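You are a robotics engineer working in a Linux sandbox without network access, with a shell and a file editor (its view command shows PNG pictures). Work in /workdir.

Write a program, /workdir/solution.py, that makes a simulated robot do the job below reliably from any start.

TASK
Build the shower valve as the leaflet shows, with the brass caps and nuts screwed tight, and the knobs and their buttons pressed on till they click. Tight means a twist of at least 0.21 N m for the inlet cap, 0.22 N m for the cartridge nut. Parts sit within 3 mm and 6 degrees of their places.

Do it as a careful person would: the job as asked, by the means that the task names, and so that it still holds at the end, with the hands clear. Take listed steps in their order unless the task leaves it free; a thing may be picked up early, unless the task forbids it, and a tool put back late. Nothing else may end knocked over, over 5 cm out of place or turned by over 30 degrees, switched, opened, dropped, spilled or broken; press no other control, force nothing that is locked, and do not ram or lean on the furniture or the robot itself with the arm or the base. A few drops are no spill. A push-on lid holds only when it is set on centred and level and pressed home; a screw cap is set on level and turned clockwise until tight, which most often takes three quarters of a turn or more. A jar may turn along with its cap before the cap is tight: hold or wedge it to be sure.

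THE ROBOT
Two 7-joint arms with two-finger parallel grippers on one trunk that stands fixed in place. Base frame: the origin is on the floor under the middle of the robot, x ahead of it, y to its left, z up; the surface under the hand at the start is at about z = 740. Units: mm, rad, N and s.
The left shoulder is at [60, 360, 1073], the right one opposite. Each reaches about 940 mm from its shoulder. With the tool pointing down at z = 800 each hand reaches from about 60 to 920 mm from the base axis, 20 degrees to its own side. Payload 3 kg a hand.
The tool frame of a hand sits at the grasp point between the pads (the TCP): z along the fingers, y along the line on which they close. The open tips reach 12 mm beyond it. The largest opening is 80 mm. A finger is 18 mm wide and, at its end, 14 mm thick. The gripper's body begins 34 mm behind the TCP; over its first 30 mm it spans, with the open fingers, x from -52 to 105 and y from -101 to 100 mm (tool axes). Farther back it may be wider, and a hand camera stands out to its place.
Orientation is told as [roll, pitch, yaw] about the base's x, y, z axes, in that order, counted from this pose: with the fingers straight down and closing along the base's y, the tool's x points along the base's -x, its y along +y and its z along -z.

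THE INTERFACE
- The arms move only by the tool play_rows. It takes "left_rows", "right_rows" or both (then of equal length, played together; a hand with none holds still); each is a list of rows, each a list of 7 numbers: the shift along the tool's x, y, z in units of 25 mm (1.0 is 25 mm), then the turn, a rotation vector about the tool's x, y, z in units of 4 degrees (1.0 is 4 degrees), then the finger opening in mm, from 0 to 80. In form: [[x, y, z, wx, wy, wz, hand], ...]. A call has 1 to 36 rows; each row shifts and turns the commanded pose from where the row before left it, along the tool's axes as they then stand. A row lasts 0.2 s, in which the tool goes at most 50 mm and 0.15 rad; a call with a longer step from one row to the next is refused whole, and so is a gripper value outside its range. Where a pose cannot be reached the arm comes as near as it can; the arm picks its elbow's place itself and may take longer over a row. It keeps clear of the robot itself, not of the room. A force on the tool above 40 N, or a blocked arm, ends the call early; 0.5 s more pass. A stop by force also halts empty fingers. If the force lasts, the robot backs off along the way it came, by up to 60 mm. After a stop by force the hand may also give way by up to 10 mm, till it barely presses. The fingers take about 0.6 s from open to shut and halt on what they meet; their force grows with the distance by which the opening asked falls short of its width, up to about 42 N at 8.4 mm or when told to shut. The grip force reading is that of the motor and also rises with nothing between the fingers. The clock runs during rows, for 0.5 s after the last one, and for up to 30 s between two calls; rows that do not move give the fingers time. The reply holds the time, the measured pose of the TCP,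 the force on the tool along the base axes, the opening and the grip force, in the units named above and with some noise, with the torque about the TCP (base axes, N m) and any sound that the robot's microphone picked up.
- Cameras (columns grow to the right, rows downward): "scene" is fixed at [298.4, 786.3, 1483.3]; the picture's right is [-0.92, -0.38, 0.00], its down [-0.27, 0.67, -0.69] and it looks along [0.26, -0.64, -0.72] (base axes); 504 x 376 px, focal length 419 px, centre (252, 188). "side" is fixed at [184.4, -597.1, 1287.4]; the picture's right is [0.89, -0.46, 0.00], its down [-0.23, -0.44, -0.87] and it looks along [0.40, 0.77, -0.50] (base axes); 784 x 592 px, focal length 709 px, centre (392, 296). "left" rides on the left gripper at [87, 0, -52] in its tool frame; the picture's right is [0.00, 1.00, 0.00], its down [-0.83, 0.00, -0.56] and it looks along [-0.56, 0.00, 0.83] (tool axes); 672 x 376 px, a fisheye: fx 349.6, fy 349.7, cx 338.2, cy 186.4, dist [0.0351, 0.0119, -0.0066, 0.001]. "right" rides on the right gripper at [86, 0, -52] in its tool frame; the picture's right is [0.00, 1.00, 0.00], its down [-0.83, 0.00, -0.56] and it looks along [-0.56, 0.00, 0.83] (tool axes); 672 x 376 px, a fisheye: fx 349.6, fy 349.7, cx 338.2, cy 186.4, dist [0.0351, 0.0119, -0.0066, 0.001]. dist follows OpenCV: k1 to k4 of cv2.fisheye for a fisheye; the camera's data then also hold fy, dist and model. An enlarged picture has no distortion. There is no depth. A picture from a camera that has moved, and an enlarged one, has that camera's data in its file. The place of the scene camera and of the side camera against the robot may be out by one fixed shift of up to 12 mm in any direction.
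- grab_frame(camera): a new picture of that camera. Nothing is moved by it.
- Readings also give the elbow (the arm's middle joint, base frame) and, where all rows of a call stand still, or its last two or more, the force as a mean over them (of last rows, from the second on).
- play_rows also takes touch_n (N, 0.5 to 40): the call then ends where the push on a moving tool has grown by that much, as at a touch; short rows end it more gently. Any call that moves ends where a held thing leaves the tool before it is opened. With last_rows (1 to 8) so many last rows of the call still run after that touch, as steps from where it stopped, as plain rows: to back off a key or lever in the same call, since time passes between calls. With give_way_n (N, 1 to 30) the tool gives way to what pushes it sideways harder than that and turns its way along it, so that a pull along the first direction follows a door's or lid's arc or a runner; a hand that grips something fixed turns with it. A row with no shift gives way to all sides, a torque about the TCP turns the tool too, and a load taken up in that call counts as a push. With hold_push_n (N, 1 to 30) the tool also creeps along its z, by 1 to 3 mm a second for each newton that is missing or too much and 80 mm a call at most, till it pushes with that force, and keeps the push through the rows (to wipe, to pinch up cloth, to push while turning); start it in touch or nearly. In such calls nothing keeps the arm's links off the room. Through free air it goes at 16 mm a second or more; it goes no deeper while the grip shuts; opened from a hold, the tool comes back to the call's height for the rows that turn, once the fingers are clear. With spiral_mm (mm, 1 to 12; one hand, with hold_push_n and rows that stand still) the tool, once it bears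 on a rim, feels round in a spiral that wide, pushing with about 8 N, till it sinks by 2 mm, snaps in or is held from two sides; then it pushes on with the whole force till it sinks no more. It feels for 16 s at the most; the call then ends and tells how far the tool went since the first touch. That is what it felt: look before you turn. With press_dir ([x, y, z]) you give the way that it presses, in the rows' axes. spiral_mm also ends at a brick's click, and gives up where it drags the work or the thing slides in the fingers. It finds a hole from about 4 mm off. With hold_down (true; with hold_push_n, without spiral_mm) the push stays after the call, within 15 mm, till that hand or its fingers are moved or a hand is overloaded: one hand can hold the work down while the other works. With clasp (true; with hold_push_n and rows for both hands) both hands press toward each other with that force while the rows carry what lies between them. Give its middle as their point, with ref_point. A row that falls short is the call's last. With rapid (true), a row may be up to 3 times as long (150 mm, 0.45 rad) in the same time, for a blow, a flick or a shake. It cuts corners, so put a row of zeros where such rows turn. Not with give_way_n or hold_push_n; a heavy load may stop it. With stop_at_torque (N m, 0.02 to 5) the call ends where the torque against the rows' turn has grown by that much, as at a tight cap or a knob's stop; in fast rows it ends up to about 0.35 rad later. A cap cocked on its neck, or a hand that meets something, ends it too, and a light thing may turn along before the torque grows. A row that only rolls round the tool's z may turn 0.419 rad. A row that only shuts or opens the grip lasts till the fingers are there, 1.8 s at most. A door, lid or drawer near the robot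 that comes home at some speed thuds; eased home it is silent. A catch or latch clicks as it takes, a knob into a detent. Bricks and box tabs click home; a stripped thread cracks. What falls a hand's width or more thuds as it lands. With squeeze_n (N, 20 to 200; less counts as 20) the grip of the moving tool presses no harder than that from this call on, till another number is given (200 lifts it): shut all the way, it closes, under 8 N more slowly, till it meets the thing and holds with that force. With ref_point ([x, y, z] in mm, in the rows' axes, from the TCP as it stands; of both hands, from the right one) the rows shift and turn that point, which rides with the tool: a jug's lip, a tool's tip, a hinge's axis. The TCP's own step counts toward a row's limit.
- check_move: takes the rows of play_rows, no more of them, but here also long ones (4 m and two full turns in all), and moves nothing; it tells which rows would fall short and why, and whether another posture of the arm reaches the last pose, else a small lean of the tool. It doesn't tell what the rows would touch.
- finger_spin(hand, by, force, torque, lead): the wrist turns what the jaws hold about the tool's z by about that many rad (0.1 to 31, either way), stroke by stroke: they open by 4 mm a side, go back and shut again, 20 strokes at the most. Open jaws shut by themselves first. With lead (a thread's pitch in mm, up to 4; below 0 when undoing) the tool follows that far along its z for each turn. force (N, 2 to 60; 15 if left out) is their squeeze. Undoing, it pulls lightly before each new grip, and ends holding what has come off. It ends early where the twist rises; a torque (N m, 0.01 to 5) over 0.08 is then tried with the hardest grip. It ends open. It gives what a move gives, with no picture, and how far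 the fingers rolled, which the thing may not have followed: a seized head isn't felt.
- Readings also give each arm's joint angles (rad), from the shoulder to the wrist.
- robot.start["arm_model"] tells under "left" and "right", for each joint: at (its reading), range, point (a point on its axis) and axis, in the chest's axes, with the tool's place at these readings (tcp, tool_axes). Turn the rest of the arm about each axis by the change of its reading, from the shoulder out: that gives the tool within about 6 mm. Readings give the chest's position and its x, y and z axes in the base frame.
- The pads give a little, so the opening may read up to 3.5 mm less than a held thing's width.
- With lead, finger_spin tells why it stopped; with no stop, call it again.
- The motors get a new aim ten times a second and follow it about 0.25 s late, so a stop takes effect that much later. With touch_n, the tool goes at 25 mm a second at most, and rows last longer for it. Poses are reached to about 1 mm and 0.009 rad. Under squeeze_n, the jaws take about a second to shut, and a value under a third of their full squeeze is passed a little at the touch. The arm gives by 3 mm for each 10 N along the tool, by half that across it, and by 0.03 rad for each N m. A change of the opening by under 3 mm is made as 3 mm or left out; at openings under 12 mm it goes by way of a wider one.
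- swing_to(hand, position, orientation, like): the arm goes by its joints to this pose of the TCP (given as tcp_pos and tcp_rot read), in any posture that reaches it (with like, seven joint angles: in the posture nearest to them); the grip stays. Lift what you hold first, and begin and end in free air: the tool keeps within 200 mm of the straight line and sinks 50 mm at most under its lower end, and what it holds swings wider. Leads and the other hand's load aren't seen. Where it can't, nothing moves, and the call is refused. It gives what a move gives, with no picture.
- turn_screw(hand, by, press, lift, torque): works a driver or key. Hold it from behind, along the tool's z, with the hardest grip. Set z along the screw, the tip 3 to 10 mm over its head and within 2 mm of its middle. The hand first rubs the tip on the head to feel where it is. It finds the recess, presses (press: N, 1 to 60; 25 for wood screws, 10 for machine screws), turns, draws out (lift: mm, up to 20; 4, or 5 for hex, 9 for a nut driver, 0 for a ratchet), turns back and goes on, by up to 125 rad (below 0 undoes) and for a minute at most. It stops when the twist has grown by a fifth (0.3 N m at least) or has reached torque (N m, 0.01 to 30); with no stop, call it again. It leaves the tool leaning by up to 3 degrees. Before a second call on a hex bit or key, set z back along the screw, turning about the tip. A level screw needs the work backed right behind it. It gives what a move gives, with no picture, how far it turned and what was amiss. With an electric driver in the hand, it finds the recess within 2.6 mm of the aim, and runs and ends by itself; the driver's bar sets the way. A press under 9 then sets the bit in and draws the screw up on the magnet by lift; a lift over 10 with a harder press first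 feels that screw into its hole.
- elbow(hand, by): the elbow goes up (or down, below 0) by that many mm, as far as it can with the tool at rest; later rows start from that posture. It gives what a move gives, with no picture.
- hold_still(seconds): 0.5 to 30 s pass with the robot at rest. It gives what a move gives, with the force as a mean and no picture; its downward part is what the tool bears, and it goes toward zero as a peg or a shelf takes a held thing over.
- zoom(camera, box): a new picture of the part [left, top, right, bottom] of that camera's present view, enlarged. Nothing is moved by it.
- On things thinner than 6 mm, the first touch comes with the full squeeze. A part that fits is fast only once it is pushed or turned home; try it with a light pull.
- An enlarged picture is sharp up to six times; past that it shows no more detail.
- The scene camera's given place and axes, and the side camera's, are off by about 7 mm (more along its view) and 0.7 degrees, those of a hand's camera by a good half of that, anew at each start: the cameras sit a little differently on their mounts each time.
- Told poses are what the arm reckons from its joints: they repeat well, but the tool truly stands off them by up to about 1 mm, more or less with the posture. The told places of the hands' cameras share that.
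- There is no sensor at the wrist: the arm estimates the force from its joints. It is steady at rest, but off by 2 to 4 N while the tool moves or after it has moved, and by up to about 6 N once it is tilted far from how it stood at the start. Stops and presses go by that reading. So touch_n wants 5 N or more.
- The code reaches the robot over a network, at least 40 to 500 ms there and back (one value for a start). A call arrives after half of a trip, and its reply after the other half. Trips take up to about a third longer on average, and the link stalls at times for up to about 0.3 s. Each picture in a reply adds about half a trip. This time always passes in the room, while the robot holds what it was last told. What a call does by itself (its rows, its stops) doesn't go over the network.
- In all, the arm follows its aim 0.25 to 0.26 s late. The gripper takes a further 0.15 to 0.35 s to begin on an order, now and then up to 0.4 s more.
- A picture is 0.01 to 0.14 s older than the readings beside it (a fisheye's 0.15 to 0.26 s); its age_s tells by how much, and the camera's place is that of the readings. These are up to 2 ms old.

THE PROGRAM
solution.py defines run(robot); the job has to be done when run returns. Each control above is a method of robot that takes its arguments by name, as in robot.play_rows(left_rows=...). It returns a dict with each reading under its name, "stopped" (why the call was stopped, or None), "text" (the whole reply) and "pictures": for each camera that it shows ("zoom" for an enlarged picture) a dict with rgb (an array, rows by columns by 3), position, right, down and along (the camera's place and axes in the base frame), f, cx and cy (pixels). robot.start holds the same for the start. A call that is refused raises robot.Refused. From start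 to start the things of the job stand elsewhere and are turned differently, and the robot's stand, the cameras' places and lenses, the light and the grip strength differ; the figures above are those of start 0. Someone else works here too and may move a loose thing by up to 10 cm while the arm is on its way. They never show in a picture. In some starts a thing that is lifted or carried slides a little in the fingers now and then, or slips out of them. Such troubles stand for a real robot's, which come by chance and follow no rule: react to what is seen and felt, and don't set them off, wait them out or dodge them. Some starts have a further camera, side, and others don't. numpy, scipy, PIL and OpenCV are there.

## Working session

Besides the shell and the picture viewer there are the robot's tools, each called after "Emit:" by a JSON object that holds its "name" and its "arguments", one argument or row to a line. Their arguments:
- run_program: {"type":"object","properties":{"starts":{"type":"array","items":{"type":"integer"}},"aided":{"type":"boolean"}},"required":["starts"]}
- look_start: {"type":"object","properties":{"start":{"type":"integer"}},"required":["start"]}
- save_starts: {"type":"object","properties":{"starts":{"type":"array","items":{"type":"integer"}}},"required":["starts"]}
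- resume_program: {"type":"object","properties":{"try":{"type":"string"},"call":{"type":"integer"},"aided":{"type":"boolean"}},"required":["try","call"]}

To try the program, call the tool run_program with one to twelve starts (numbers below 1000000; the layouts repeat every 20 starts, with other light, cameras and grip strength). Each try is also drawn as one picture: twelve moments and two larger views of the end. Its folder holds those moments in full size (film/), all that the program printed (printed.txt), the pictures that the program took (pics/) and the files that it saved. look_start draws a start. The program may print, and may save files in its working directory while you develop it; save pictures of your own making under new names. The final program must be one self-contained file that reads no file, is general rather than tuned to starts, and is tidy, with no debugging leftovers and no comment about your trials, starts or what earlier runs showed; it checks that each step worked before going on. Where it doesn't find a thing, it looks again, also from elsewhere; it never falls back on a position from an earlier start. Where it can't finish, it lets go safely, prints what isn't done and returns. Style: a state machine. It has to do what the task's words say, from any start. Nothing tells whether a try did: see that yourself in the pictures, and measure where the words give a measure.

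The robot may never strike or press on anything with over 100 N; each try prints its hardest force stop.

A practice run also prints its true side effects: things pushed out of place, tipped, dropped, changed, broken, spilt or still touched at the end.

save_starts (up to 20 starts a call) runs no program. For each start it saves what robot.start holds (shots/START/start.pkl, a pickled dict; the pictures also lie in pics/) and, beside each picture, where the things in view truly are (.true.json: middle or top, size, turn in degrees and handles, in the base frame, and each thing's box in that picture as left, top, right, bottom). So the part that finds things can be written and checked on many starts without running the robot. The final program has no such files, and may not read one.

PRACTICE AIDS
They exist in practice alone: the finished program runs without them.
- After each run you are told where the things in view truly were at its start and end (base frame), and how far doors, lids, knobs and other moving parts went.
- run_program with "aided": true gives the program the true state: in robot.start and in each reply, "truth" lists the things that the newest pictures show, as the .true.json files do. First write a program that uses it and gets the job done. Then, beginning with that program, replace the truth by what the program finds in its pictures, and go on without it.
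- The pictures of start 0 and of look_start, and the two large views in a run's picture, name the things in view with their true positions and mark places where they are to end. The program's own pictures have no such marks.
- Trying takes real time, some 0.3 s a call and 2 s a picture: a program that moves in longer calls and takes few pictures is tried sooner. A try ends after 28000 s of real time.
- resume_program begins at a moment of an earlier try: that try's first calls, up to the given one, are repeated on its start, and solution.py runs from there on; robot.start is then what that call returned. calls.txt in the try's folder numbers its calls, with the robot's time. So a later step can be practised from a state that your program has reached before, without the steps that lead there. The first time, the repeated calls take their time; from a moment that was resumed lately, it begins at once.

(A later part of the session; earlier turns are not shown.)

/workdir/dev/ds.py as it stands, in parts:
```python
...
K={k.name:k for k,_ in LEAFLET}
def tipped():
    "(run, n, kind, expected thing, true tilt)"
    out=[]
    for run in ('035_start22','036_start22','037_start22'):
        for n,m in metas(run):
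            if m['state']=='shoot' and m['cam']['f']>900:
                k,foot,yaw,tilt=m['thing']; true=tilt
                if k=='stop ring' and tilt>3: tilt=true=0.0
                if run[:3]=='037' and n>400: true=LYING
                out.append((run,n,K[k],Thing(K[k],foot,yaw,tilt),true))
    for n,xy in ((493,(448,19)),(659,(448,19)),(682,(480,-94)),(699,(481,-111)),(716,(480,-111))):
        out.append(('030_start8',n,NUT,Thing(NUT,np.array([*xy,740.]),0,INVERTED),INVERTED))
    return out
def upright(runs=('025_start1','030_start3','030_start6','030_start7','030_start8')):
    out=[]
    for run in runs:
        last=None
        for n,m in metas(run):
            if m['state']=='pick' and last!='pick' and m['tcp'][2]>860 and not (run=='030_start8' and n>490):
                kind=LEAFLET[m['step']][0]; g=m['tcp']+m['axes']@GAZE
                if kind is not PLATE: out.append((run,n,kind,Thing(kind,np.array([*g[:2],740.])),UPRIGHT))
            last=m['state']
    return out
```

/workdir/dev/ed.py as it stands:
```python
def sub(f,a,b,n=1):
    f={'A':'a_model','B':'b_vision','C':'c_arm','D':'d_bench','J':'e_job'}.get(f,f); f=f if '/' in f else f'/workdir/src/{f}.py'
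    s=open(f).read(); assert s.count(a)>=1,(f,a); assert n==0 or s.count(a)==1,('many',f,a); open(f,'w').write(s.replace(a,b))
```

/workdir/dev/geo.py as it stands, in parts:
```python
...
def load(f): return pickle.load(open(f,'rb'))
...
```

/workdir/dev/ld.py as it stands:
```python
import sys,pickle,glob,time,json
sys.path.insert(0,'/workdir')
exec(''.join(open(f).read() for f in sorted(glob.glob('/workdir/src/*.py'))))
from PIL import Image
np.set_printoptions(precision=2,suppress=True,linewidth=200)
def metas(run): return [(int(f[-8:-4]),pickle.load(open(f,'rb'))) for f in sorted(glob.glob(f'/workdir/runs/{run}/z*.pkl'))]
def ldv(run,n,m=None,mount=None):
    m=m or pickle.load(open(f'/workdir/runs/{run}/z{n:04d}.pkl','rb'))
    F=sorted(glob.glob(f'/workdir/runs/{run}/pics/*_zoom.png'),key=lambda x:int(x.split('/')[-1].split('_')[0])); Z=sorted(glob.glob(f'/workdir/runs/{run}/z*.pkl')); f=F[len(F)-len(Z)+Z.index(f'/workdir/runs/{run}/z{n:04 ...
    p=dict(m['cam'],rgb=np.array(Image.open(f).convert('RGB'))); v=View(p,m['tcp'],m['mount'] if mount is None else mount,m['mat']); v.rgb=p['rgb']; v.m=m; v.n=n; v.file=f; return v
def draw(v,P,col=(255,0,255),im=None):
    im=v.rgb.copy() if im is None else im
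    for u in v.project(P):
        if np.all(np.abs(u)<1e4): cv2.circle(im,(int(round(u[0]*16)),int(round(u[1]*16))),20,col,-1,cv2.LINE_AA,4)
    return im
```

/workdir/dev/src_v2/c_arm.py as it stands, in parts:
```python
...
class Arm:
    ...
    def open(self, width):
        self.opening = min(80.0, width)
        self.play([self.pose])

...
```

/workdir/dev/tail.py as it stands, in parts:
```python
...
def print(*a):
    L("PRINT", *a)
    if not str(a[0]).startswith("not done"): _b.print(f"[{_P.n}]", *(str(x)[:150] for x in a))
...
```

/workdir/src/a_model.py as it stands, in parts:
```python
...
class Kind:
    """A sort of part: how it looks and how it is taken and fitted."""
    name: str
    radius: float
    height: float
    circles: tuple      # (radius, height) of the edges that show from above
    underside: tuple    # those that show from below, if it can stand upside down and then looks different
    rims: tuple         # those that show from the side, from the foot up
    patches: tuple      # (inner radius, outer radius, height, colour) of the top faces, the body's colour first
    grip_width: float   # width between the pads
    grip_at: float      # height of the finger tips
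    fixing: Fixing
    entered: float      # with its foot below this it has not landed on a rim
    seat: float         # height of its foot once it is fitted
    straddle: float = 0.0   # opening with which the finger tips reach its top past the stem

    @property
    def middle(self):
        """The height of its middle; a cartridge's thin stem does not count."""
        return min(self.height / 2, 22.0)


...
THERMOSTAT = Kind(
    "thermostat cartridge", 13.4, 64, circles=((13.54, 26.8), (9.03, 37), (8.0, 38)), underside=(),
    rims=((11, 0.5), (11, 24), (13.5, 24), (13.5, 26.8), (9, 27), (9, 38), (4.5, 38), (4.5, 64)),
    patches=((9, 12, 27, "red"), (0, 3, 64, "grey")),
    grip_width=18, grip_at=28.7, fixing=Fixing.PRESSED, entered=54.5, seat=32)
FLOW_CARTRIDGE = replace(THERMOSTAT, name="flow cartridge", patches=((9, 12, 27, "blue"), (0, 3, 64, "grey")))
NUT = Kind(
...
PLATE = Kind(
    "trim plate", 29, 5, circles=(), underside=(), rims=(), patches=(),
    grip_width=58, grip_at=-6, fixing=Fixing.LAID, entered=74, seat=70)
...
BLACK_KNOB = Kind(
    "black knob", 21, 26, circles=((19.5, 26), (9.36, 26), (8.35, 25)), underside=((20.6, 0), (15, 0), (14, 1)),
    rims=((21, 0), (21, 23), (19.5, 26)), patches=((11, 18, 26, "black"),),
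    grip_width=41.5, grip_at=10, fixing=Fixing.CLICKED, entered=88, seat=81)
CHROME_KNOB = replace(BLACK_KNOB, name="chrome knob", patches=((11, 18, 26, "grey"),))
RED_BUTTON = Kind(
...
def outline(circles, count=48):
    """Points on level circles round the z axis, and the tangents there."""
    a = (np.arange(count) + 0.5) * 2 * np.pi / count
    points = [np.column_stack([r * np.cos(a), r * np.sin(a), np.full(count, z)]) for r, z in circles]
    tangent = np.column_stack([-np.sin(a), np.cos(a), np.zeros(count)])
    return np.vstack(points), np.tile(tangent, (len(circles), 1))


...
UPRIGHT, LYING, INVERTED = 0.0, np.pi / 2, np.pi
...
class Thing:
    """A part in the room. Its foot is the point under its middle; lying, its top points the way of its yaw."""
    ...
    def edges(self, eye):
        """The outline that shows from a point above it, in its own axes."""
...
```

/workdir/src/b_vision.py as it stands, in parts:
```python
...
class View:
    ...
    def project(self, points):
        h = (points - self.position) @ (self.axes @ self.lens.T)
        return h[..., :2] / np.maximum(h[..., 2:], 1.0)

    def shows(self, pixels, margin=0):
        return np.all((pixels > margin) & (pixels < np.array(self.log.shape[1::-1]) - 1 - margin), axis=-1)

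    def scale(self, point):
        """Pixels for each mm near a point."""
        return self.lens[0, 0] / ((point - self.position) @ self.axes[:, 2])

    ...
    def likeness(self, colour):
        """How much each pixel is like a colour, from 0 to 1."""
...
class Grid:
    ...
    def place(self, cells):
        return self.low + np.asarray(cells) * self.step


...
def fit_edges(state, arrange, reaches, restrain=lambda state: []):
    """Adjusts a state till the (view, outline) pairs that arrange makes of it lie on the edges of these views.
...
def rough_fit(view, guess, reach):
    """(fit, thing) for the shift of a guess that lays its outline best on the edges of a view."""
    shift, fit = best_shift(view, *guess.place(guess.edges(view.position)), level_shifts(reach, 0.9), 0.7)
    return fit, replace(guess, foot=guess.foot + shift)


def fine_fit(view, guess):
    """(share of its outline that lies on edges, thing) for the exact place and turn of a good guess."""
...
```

View /tmp/sh.png

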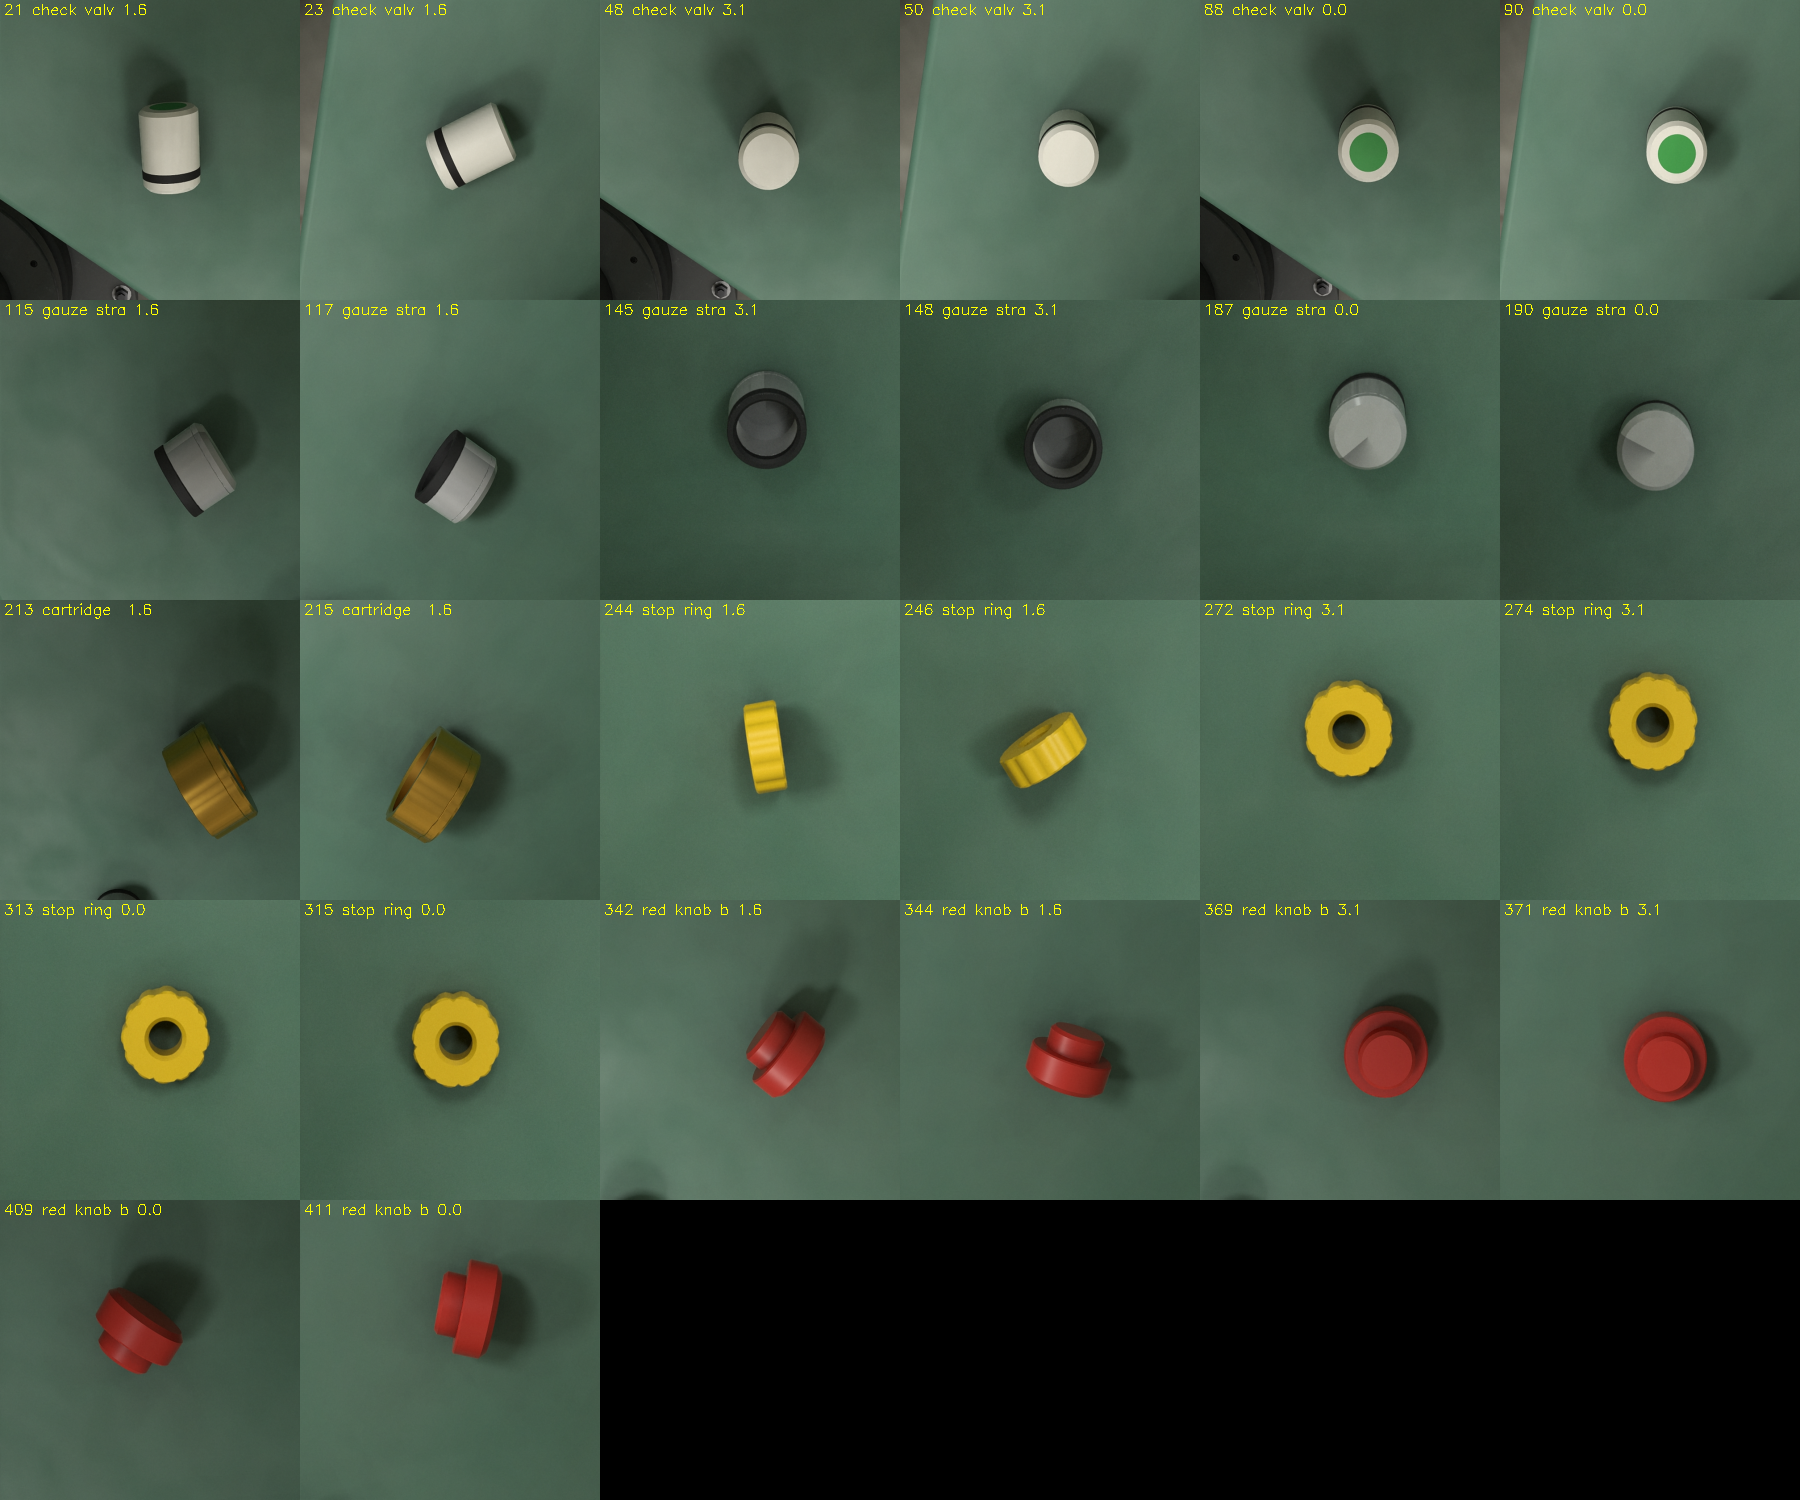

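```bash
cd /workdir/dev && sed -i 's/((493,(448,19)),/(/' ds.py && cat > f2.py <<'E'
from ds import *
from collections import defaultdict
D=defaultdict(list)
for run,n,kind,e,true in tipped():
    if true==0: continue
    v=ldv(run,n)
    G=[replace(e,tilt=true,yaw=e.yaw+k*np.pi) for k in (range(2) if true==LYING else [0])]
    s,t=max((fine_fit(v,rough_fit(v,g,28)[1]) for g in G),key=lambda r:r[0])
    base={'chrome knob':BLACK_KNOB,'flow cartridge':THERMOSTAT}.get(kind.name,kind)
    D[base,true].append((v,t))
ims=[]
for (kind,true),S in D.items():
    f='rims' if true==LYING else 'underside'; C=np.array(getattr(kind,f),float); n=C.size
    # edge-strength map over (r,z) for the record
    def things(x): 
        k=replace(kind,**{f:tuple(map(tuple,x[:n].reshape(-1,2)))})
        return [(v,Thing(k,t.foot+[*x[n+3*i:n+3*i+2],0],t.yaw+x[n+3*i+2],t.tilt),t) for i,(v,t) in enumerate(S)]
    def arr(x):
        out=[]
        for v,u,t in things(x):
            sh=replace(u,foot=t.foot,yaw=t.yaw).edges(v.position); out.append((v,u.place(sh)))
        return out
    w=np.tile([0.5,0.5] if true==LYING else [0.3,3],n//2); 
    if true==LYING: w[1]=20
    x0=np.r_[C.ravel(),np.zeros(3*len(S))]
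    x,s=fit_edges(x0,arr,(1.2,.8,.6,.4),lambda x:np.r_[(x[:n]-x0[:n])*w,x[n+2::3]])
    print(kind.name,f,tuple((round(float(a),1),round(float(b),1)) for a,b in x[:n].reshape(-1,2)),round(s,2),len(S))
    v,t,_=things(x)[-1]
    im=draw(v,arr(x)[-1][1][0]); c=v.project(t.middle).astype(int); h=int(v.scale(t.middle)*(max(kind.radius,kind.height-kind.middle)*1.25+3))
    im=np.pad(im,((300,300),(300,300),(0,0)))[c[1]+300-h:c[1]+300+h,c[0]+300-h:c[0]+300+h]
    ims.append(cv2.resize(im,(400,400),interpolation=cv2.INTER_CUBIC))
while len(ims)%4: ims.append(ims[0]*0)
Image.fromarray(np.vstack([np.hstack(ims[i:i+4]) for i in range(0,len(ims),4)])).save('/tmp/sh2.png')
E
python3 f2.py
```

```text
inlet cap rims ((15.2, 0.0), (15.1, 24.1), (14.5, 26.9)) 0.94 2
inlet cap underside ((15.4, 0.0), (12.9, 2.8), (12.3, 1.0)) 0.78 2
chrome sleeve rims ((25.1, -0.0), (25.2, 30.5), (22.3, 30.5), (22.1, 38.6)) 0.61 2
chrome sleeve underside ((25.0, 0.6), (21.0, 0.0), (19.6, 1.7)) 0.97 2
black knob rims ((20.9, -0.0), (20.9, 24.6), (19.7, 26.1)) 0.83 4
black knob underside ((20.7, 0.3), (15.0, -0.0), (13.8, 1.3)) 0.89 4
thermostat cartridge rims ((10.6, 0.5), (11.1, 24.0), (12.9, 23.9), (13.4, 26.3), (9.2, 26.8), (8.9, 37.9), (4.4, 38.5), (4.3, 64.0)) 0.7 4
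cartridge nut rims ((18.9, 0.0), (19.0, 13.3), (18.8, 16.9)) 0.91 4
stop ring rims ((12.9, -0.0), (12.9, 9.6)) 0.9 4
check valve rims ((6.9, 1.0), (8.1, 4.2), (8.0, 6.3), (8.0, 21.0)) 0.96 2
check valve underside ((8.3, 3.9), (7.2, -0.0)) 0.86 2
gauze strainer rims ((11.0, -0.0), (10.9, 3.1), (10.8, 13.5)) 0.99 2
gauze strainer underside ((11.3, -0.0), (8.3, 1.0)) 0.95 2
red knob button rims ((7.9, 0.5), (8.0, 7.4), (12.0, 6.6), (12.0, 14.1)) 0.82 4
red knob button underside ((12.3, 7.0), (7.8, 0.5)) 0.72 2
cartridge nut underside ((18.8, 0.0), (15.9, 2.9), (15.4, 1.0)) 0.86 4
```

View /tmp/sh2.png

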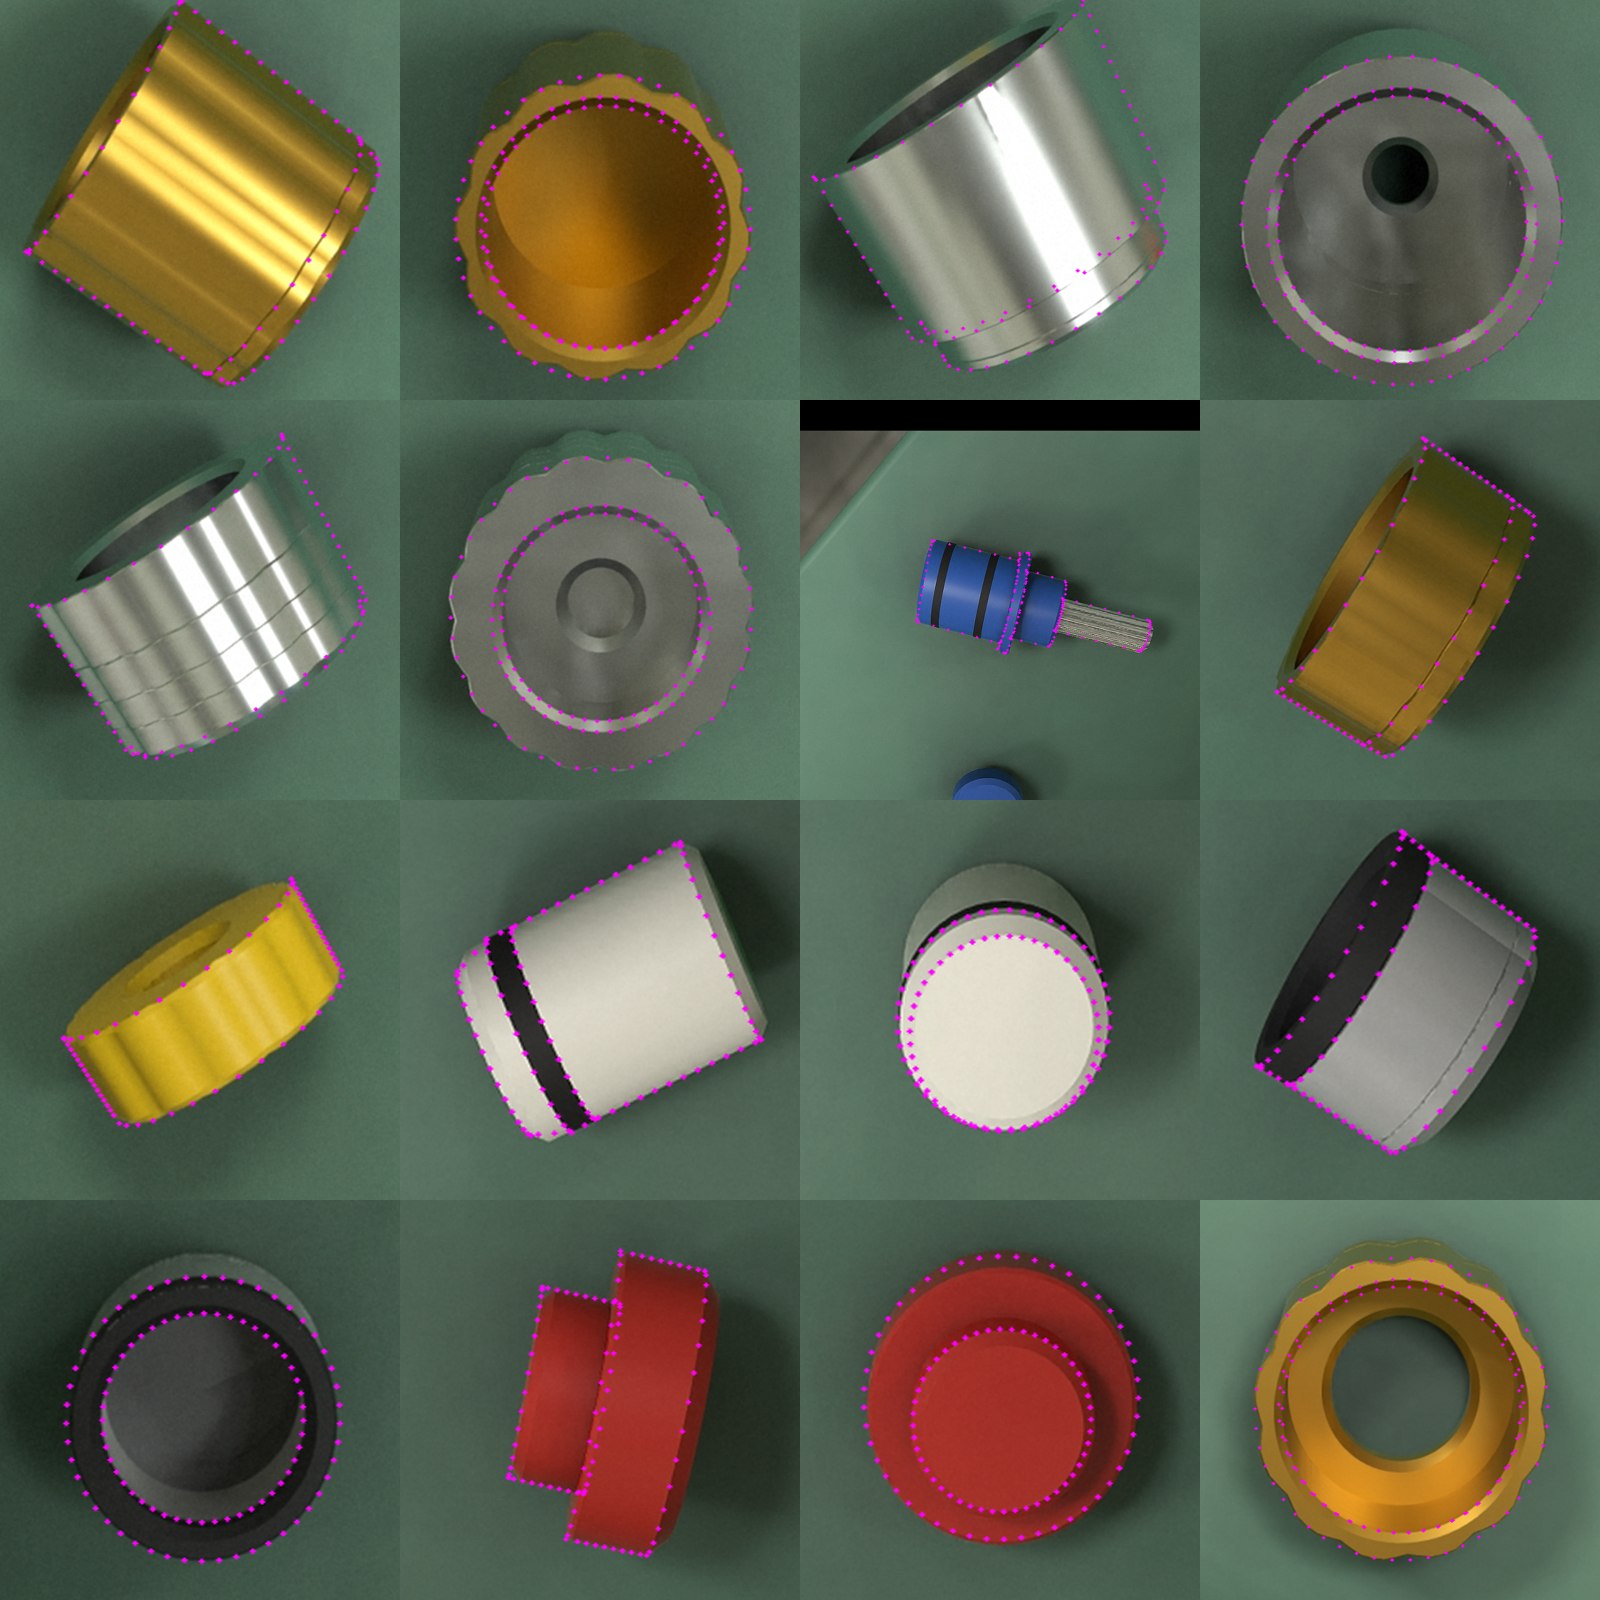

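```bash
cd /workdir/dev && python3 - <<'E'
from ed import sub
sub('A','underside=((7.9, 1), (7.0, 0))','underside=((8.1, 2), (7.0, 0))')
sub('A','rims=((8, 1), (8, 3.2), (8, 5.2), (8, 20))','rims=((7, 0), (8.1, 3.2), (8, 5.3), (8, 20))')
sub('A','underside=((11.2, 0), (8.5, 0))','underside=((11.2, 0), (8.3, 1))')
sub('A','rims=((11.2, 0), (11.2, 3), (10.85, 13.5))','rims=((11, 0), (10.9, 3.1), (10.8, 13.5))')
sub('A','underside=((15, 0), (12.9, 0), (11.9, 1))','underside=((15.1, 0), (13.3, 0), (12.1, 1.2))')
sub('A','((11, 0.5), (11, 24), (13.5, 24), (13.5, 26.8), (9, 27), (9, 38), (4.5, 38), (4.5, 64))','((10.6, 0.5), (11.1, 23.9), (13.2, 24), (13.2, 26.4), (9, 26.8), (9, 38), (4.4, 38.5), (4.4, 64))')
sub('A','underside=((18.7, 0), (15.8, 0), (14.8, 1))','underside=((18.8, 0), (16.4, 0), (15.2, 1.2))')
sub('A','rims=((19, 0), (19, 14), (18.26, 17))','rims=((18.9, 0), (19, 13.3), (18.7, 17))')
sub('A','underside=((25, 0), (22, 0), (20, 2))','underside=((25, 0.5), (21, 0), (19.6, 1.6))')
sub('A','rims=((25, 0), (25, 30), (22, 30), (22, 38.6))','rims=((25, 0), (25, 32.5), (22, 33), (22, 38.6))')
sub('A','rims=((12.7, 0), (12.7, 9.5))','rims=((12.9, 0), (12.9, 9.5))')
sub('A','underside=((20.6, 0), (15, 0), (14, 1))','underside=((20.7, 0), (15, 0), (13.8, 1.3))')
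sub('A','rims=((21, 0), (21, 23), (19.5, 26))','rims=((20.9, 0), (20.9, 24.6), (19.7, 26))')
sub('A','underside=((12, 7), (7.6, 0.5))','underside=((12.1, 6.5), (7.9, 1), (7, 0))')
sub('A','rims=((7.8, 0.5), (7.8, 7), (12, 7), (12, 13.2))','rims=((7.9, 0.5), (7.9, 6.4), (12, 6.5), (12, 13.6))')
E
python3 f2.py
```

```text
inlet cap rims ((15.2, 0.0), (15.1, 24.1), (14.5, 26.9)) 0.94 2
inlet cap underside ((15.4, 0.0), (13.4, -0.0), (12.4, 1.2)) 0.82 2
chrome sleeve rims ((25.1, 0.0), (25.2, 32.0), (21.8, 32.1), (22.1, 38.5)) 0.64 2
chrome sleeve underside ((25.1, 0.5), (21.0, -0.1), (19.6, 1.6)) 0.96 2
black knob rims ((20.9, -0.0), (20.9, 24.6), (19.7, 26.1)) 0.84 4
black knob underside ((20.8, 0.0), (15.0, -0.0), (13.8, 1.3)) 0.85 4
thermostat cartridge rims ((10.6, 0.5), (11.1, 24.1), (12.9, 23.9), (13.4, 26.3), (9.2, 26.7), (8.9, 37.9), (4.4, 38.5), (4.3, 64.0)) 0.7 4
cartridge nut rims ((18.9, 0.0), (19.0, 13.3), (18.6, 16.9)) 0.95 4
stop ring rims ((12.9, -0.0), (12.9, 9.6)) 0.9 4
check valve rims ((6.9, -0.0), (8.1, 3.2), (8.0, 5.3), (8.0, 20.0)) 0.96 2
check valve underside ((8.2, 2.0), (7.2, -1.9)) 0.86 2
gauze strainer rims ((11.0, -0.0), (10.9, 3.1), (10.8, 13.5)) 0.99 2
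gauze strainer underside ((11.3, -0.0), (8.3, 1.0)) 0.95 2
red knob button rims ((8.0, 0.5), (8.0, 6.6), (12.0, 6.5), (12.0, 14.0)) 0.82 4
red knob button underside ((12.1, 6.5), (8.0, 1.0), (7.0, -0.0)) 0.97 2
cartridge nut underside ((18.8, 0.3), (16.4, -0.0), (15.4, 1.2)) 0.88 4
```

```bash
cd /workdir/dev && python3 - <<'E'
from ed import sub
sub('A','underside=((8.1, 2), (7.0, 0))','underside=((8.1, 3.2), (7.1, 0))')
sub('A','underside=((15.1, 0), (13.3, 0), (12.1, 1.2))','underside=((15.4, 0), (13.4, 0), (12.4, 1.2))')
sub('A','(16.4, 0), (15.2, 1.2))','(16.4, 0), (15.4, 1.2))')
sub('A','(25, 32.5), (22, 33)','(25, 32), (22, 32.1)')
sub('A','rims=((7.9, 0.5), (7.9, 6.4), (12, 6.5), (12, 13.6))','rims=((8, 0.5), (8, 6.4), (12, 6.5), (12, 14))')
sub('A','underside=((12.1, 6.5), (7.9, 1), (7, 0))','underside=((12.1, 6.5), (8, 1), (7, 0))')
E
cat > f3.py <<'E'
from ds import *
def col(v,t):
    k=t.kind
    P=[(t.place(outline([((i+o)/2,h)]))[0],c) for i,o,h,c in k.patches] if t.tilt==0 else [(t.place(outline([(0.7*k.radius,k.middle)]))[0],k.patches[0][3])]
    return min(cv2.remap(v.likeness(c),v.project(p).astype(np.float32)[None],None,cv2.INTER_LINEAR).mean() for p,c in P)
S=tipped()+upright(('030_start3','030_start7','025_start1'))
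S=S[int(sys.argv[1])::2]; out=[]
for run,n,kind,e,true in S:
    v=ldv(run,n); R={}
    for k in K.values():
        if k is PLATE: continue
        for tilt in (0,LYING)+((INVERTED,) if k.underside else ()):
            G=[Thing(k,e.foot,0.1+j*np.pi/12,tilt) for j in (range(24) if tilt==LYING else [0])]
            Q=sorted((rough_fit(v,g,27) for g in G),key=lambda r:-r[0])
            s,t,f=max((fine_fit(v,t)+(f,) for f,t in Q[:3]),key=lambda r:r[0])
            R[k.name,round(tilt/LYING)]=(s,f,col(v,t),t.foot-e.foot,v.shows(v.project(t.place(t.edges(v.position))[0])).mean())
    out.append((run,n,kind.name,round(true/LYING),R))
pickle.dump(out,open(f'/tmp/conf{sys.argv[1]}.pkl','wb'))
E
export OMP_NUM_THREADS=1 OPENBLAS_NUM_THREADS=1; (python3 f3.py 0 & python3 f3.py 1; wait) 2>&1 | tail; cat > f4.py <<'E'
import pickle,numpy as np
O=sorted(pickle.load(open('/tmp/conf0.pkl','rb'))+pickle.load(open('/tmp/conf1.pkl','rb')),key=lambda o:(o[2],o[3]))
for run,n,k,t,R in O:
    a=R[k,t]; B=sorted(((r[0],key,r) for key,r in R.items() if key!=(k,t) and r[2]>0.2),key=lambda b:-b[0])[:3]
    print(f"{run[:3]} {n:4} {k[:12]:12} {t} s{a[0]:.2f} f{a[1]:.2f} c{a[2]:.2f} |",' '.join(f"{key[0][:9]}/{key[1]} s{r[0]:.2f} f{r[1]:.2f} v{r[4]:.1f}|" for _,key,r in B))
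E
python3 f4.py
```

```text
Still running in the background as job /tmp/bash_jobs.1000/4453c9dfdd4f (pid 11001).
```

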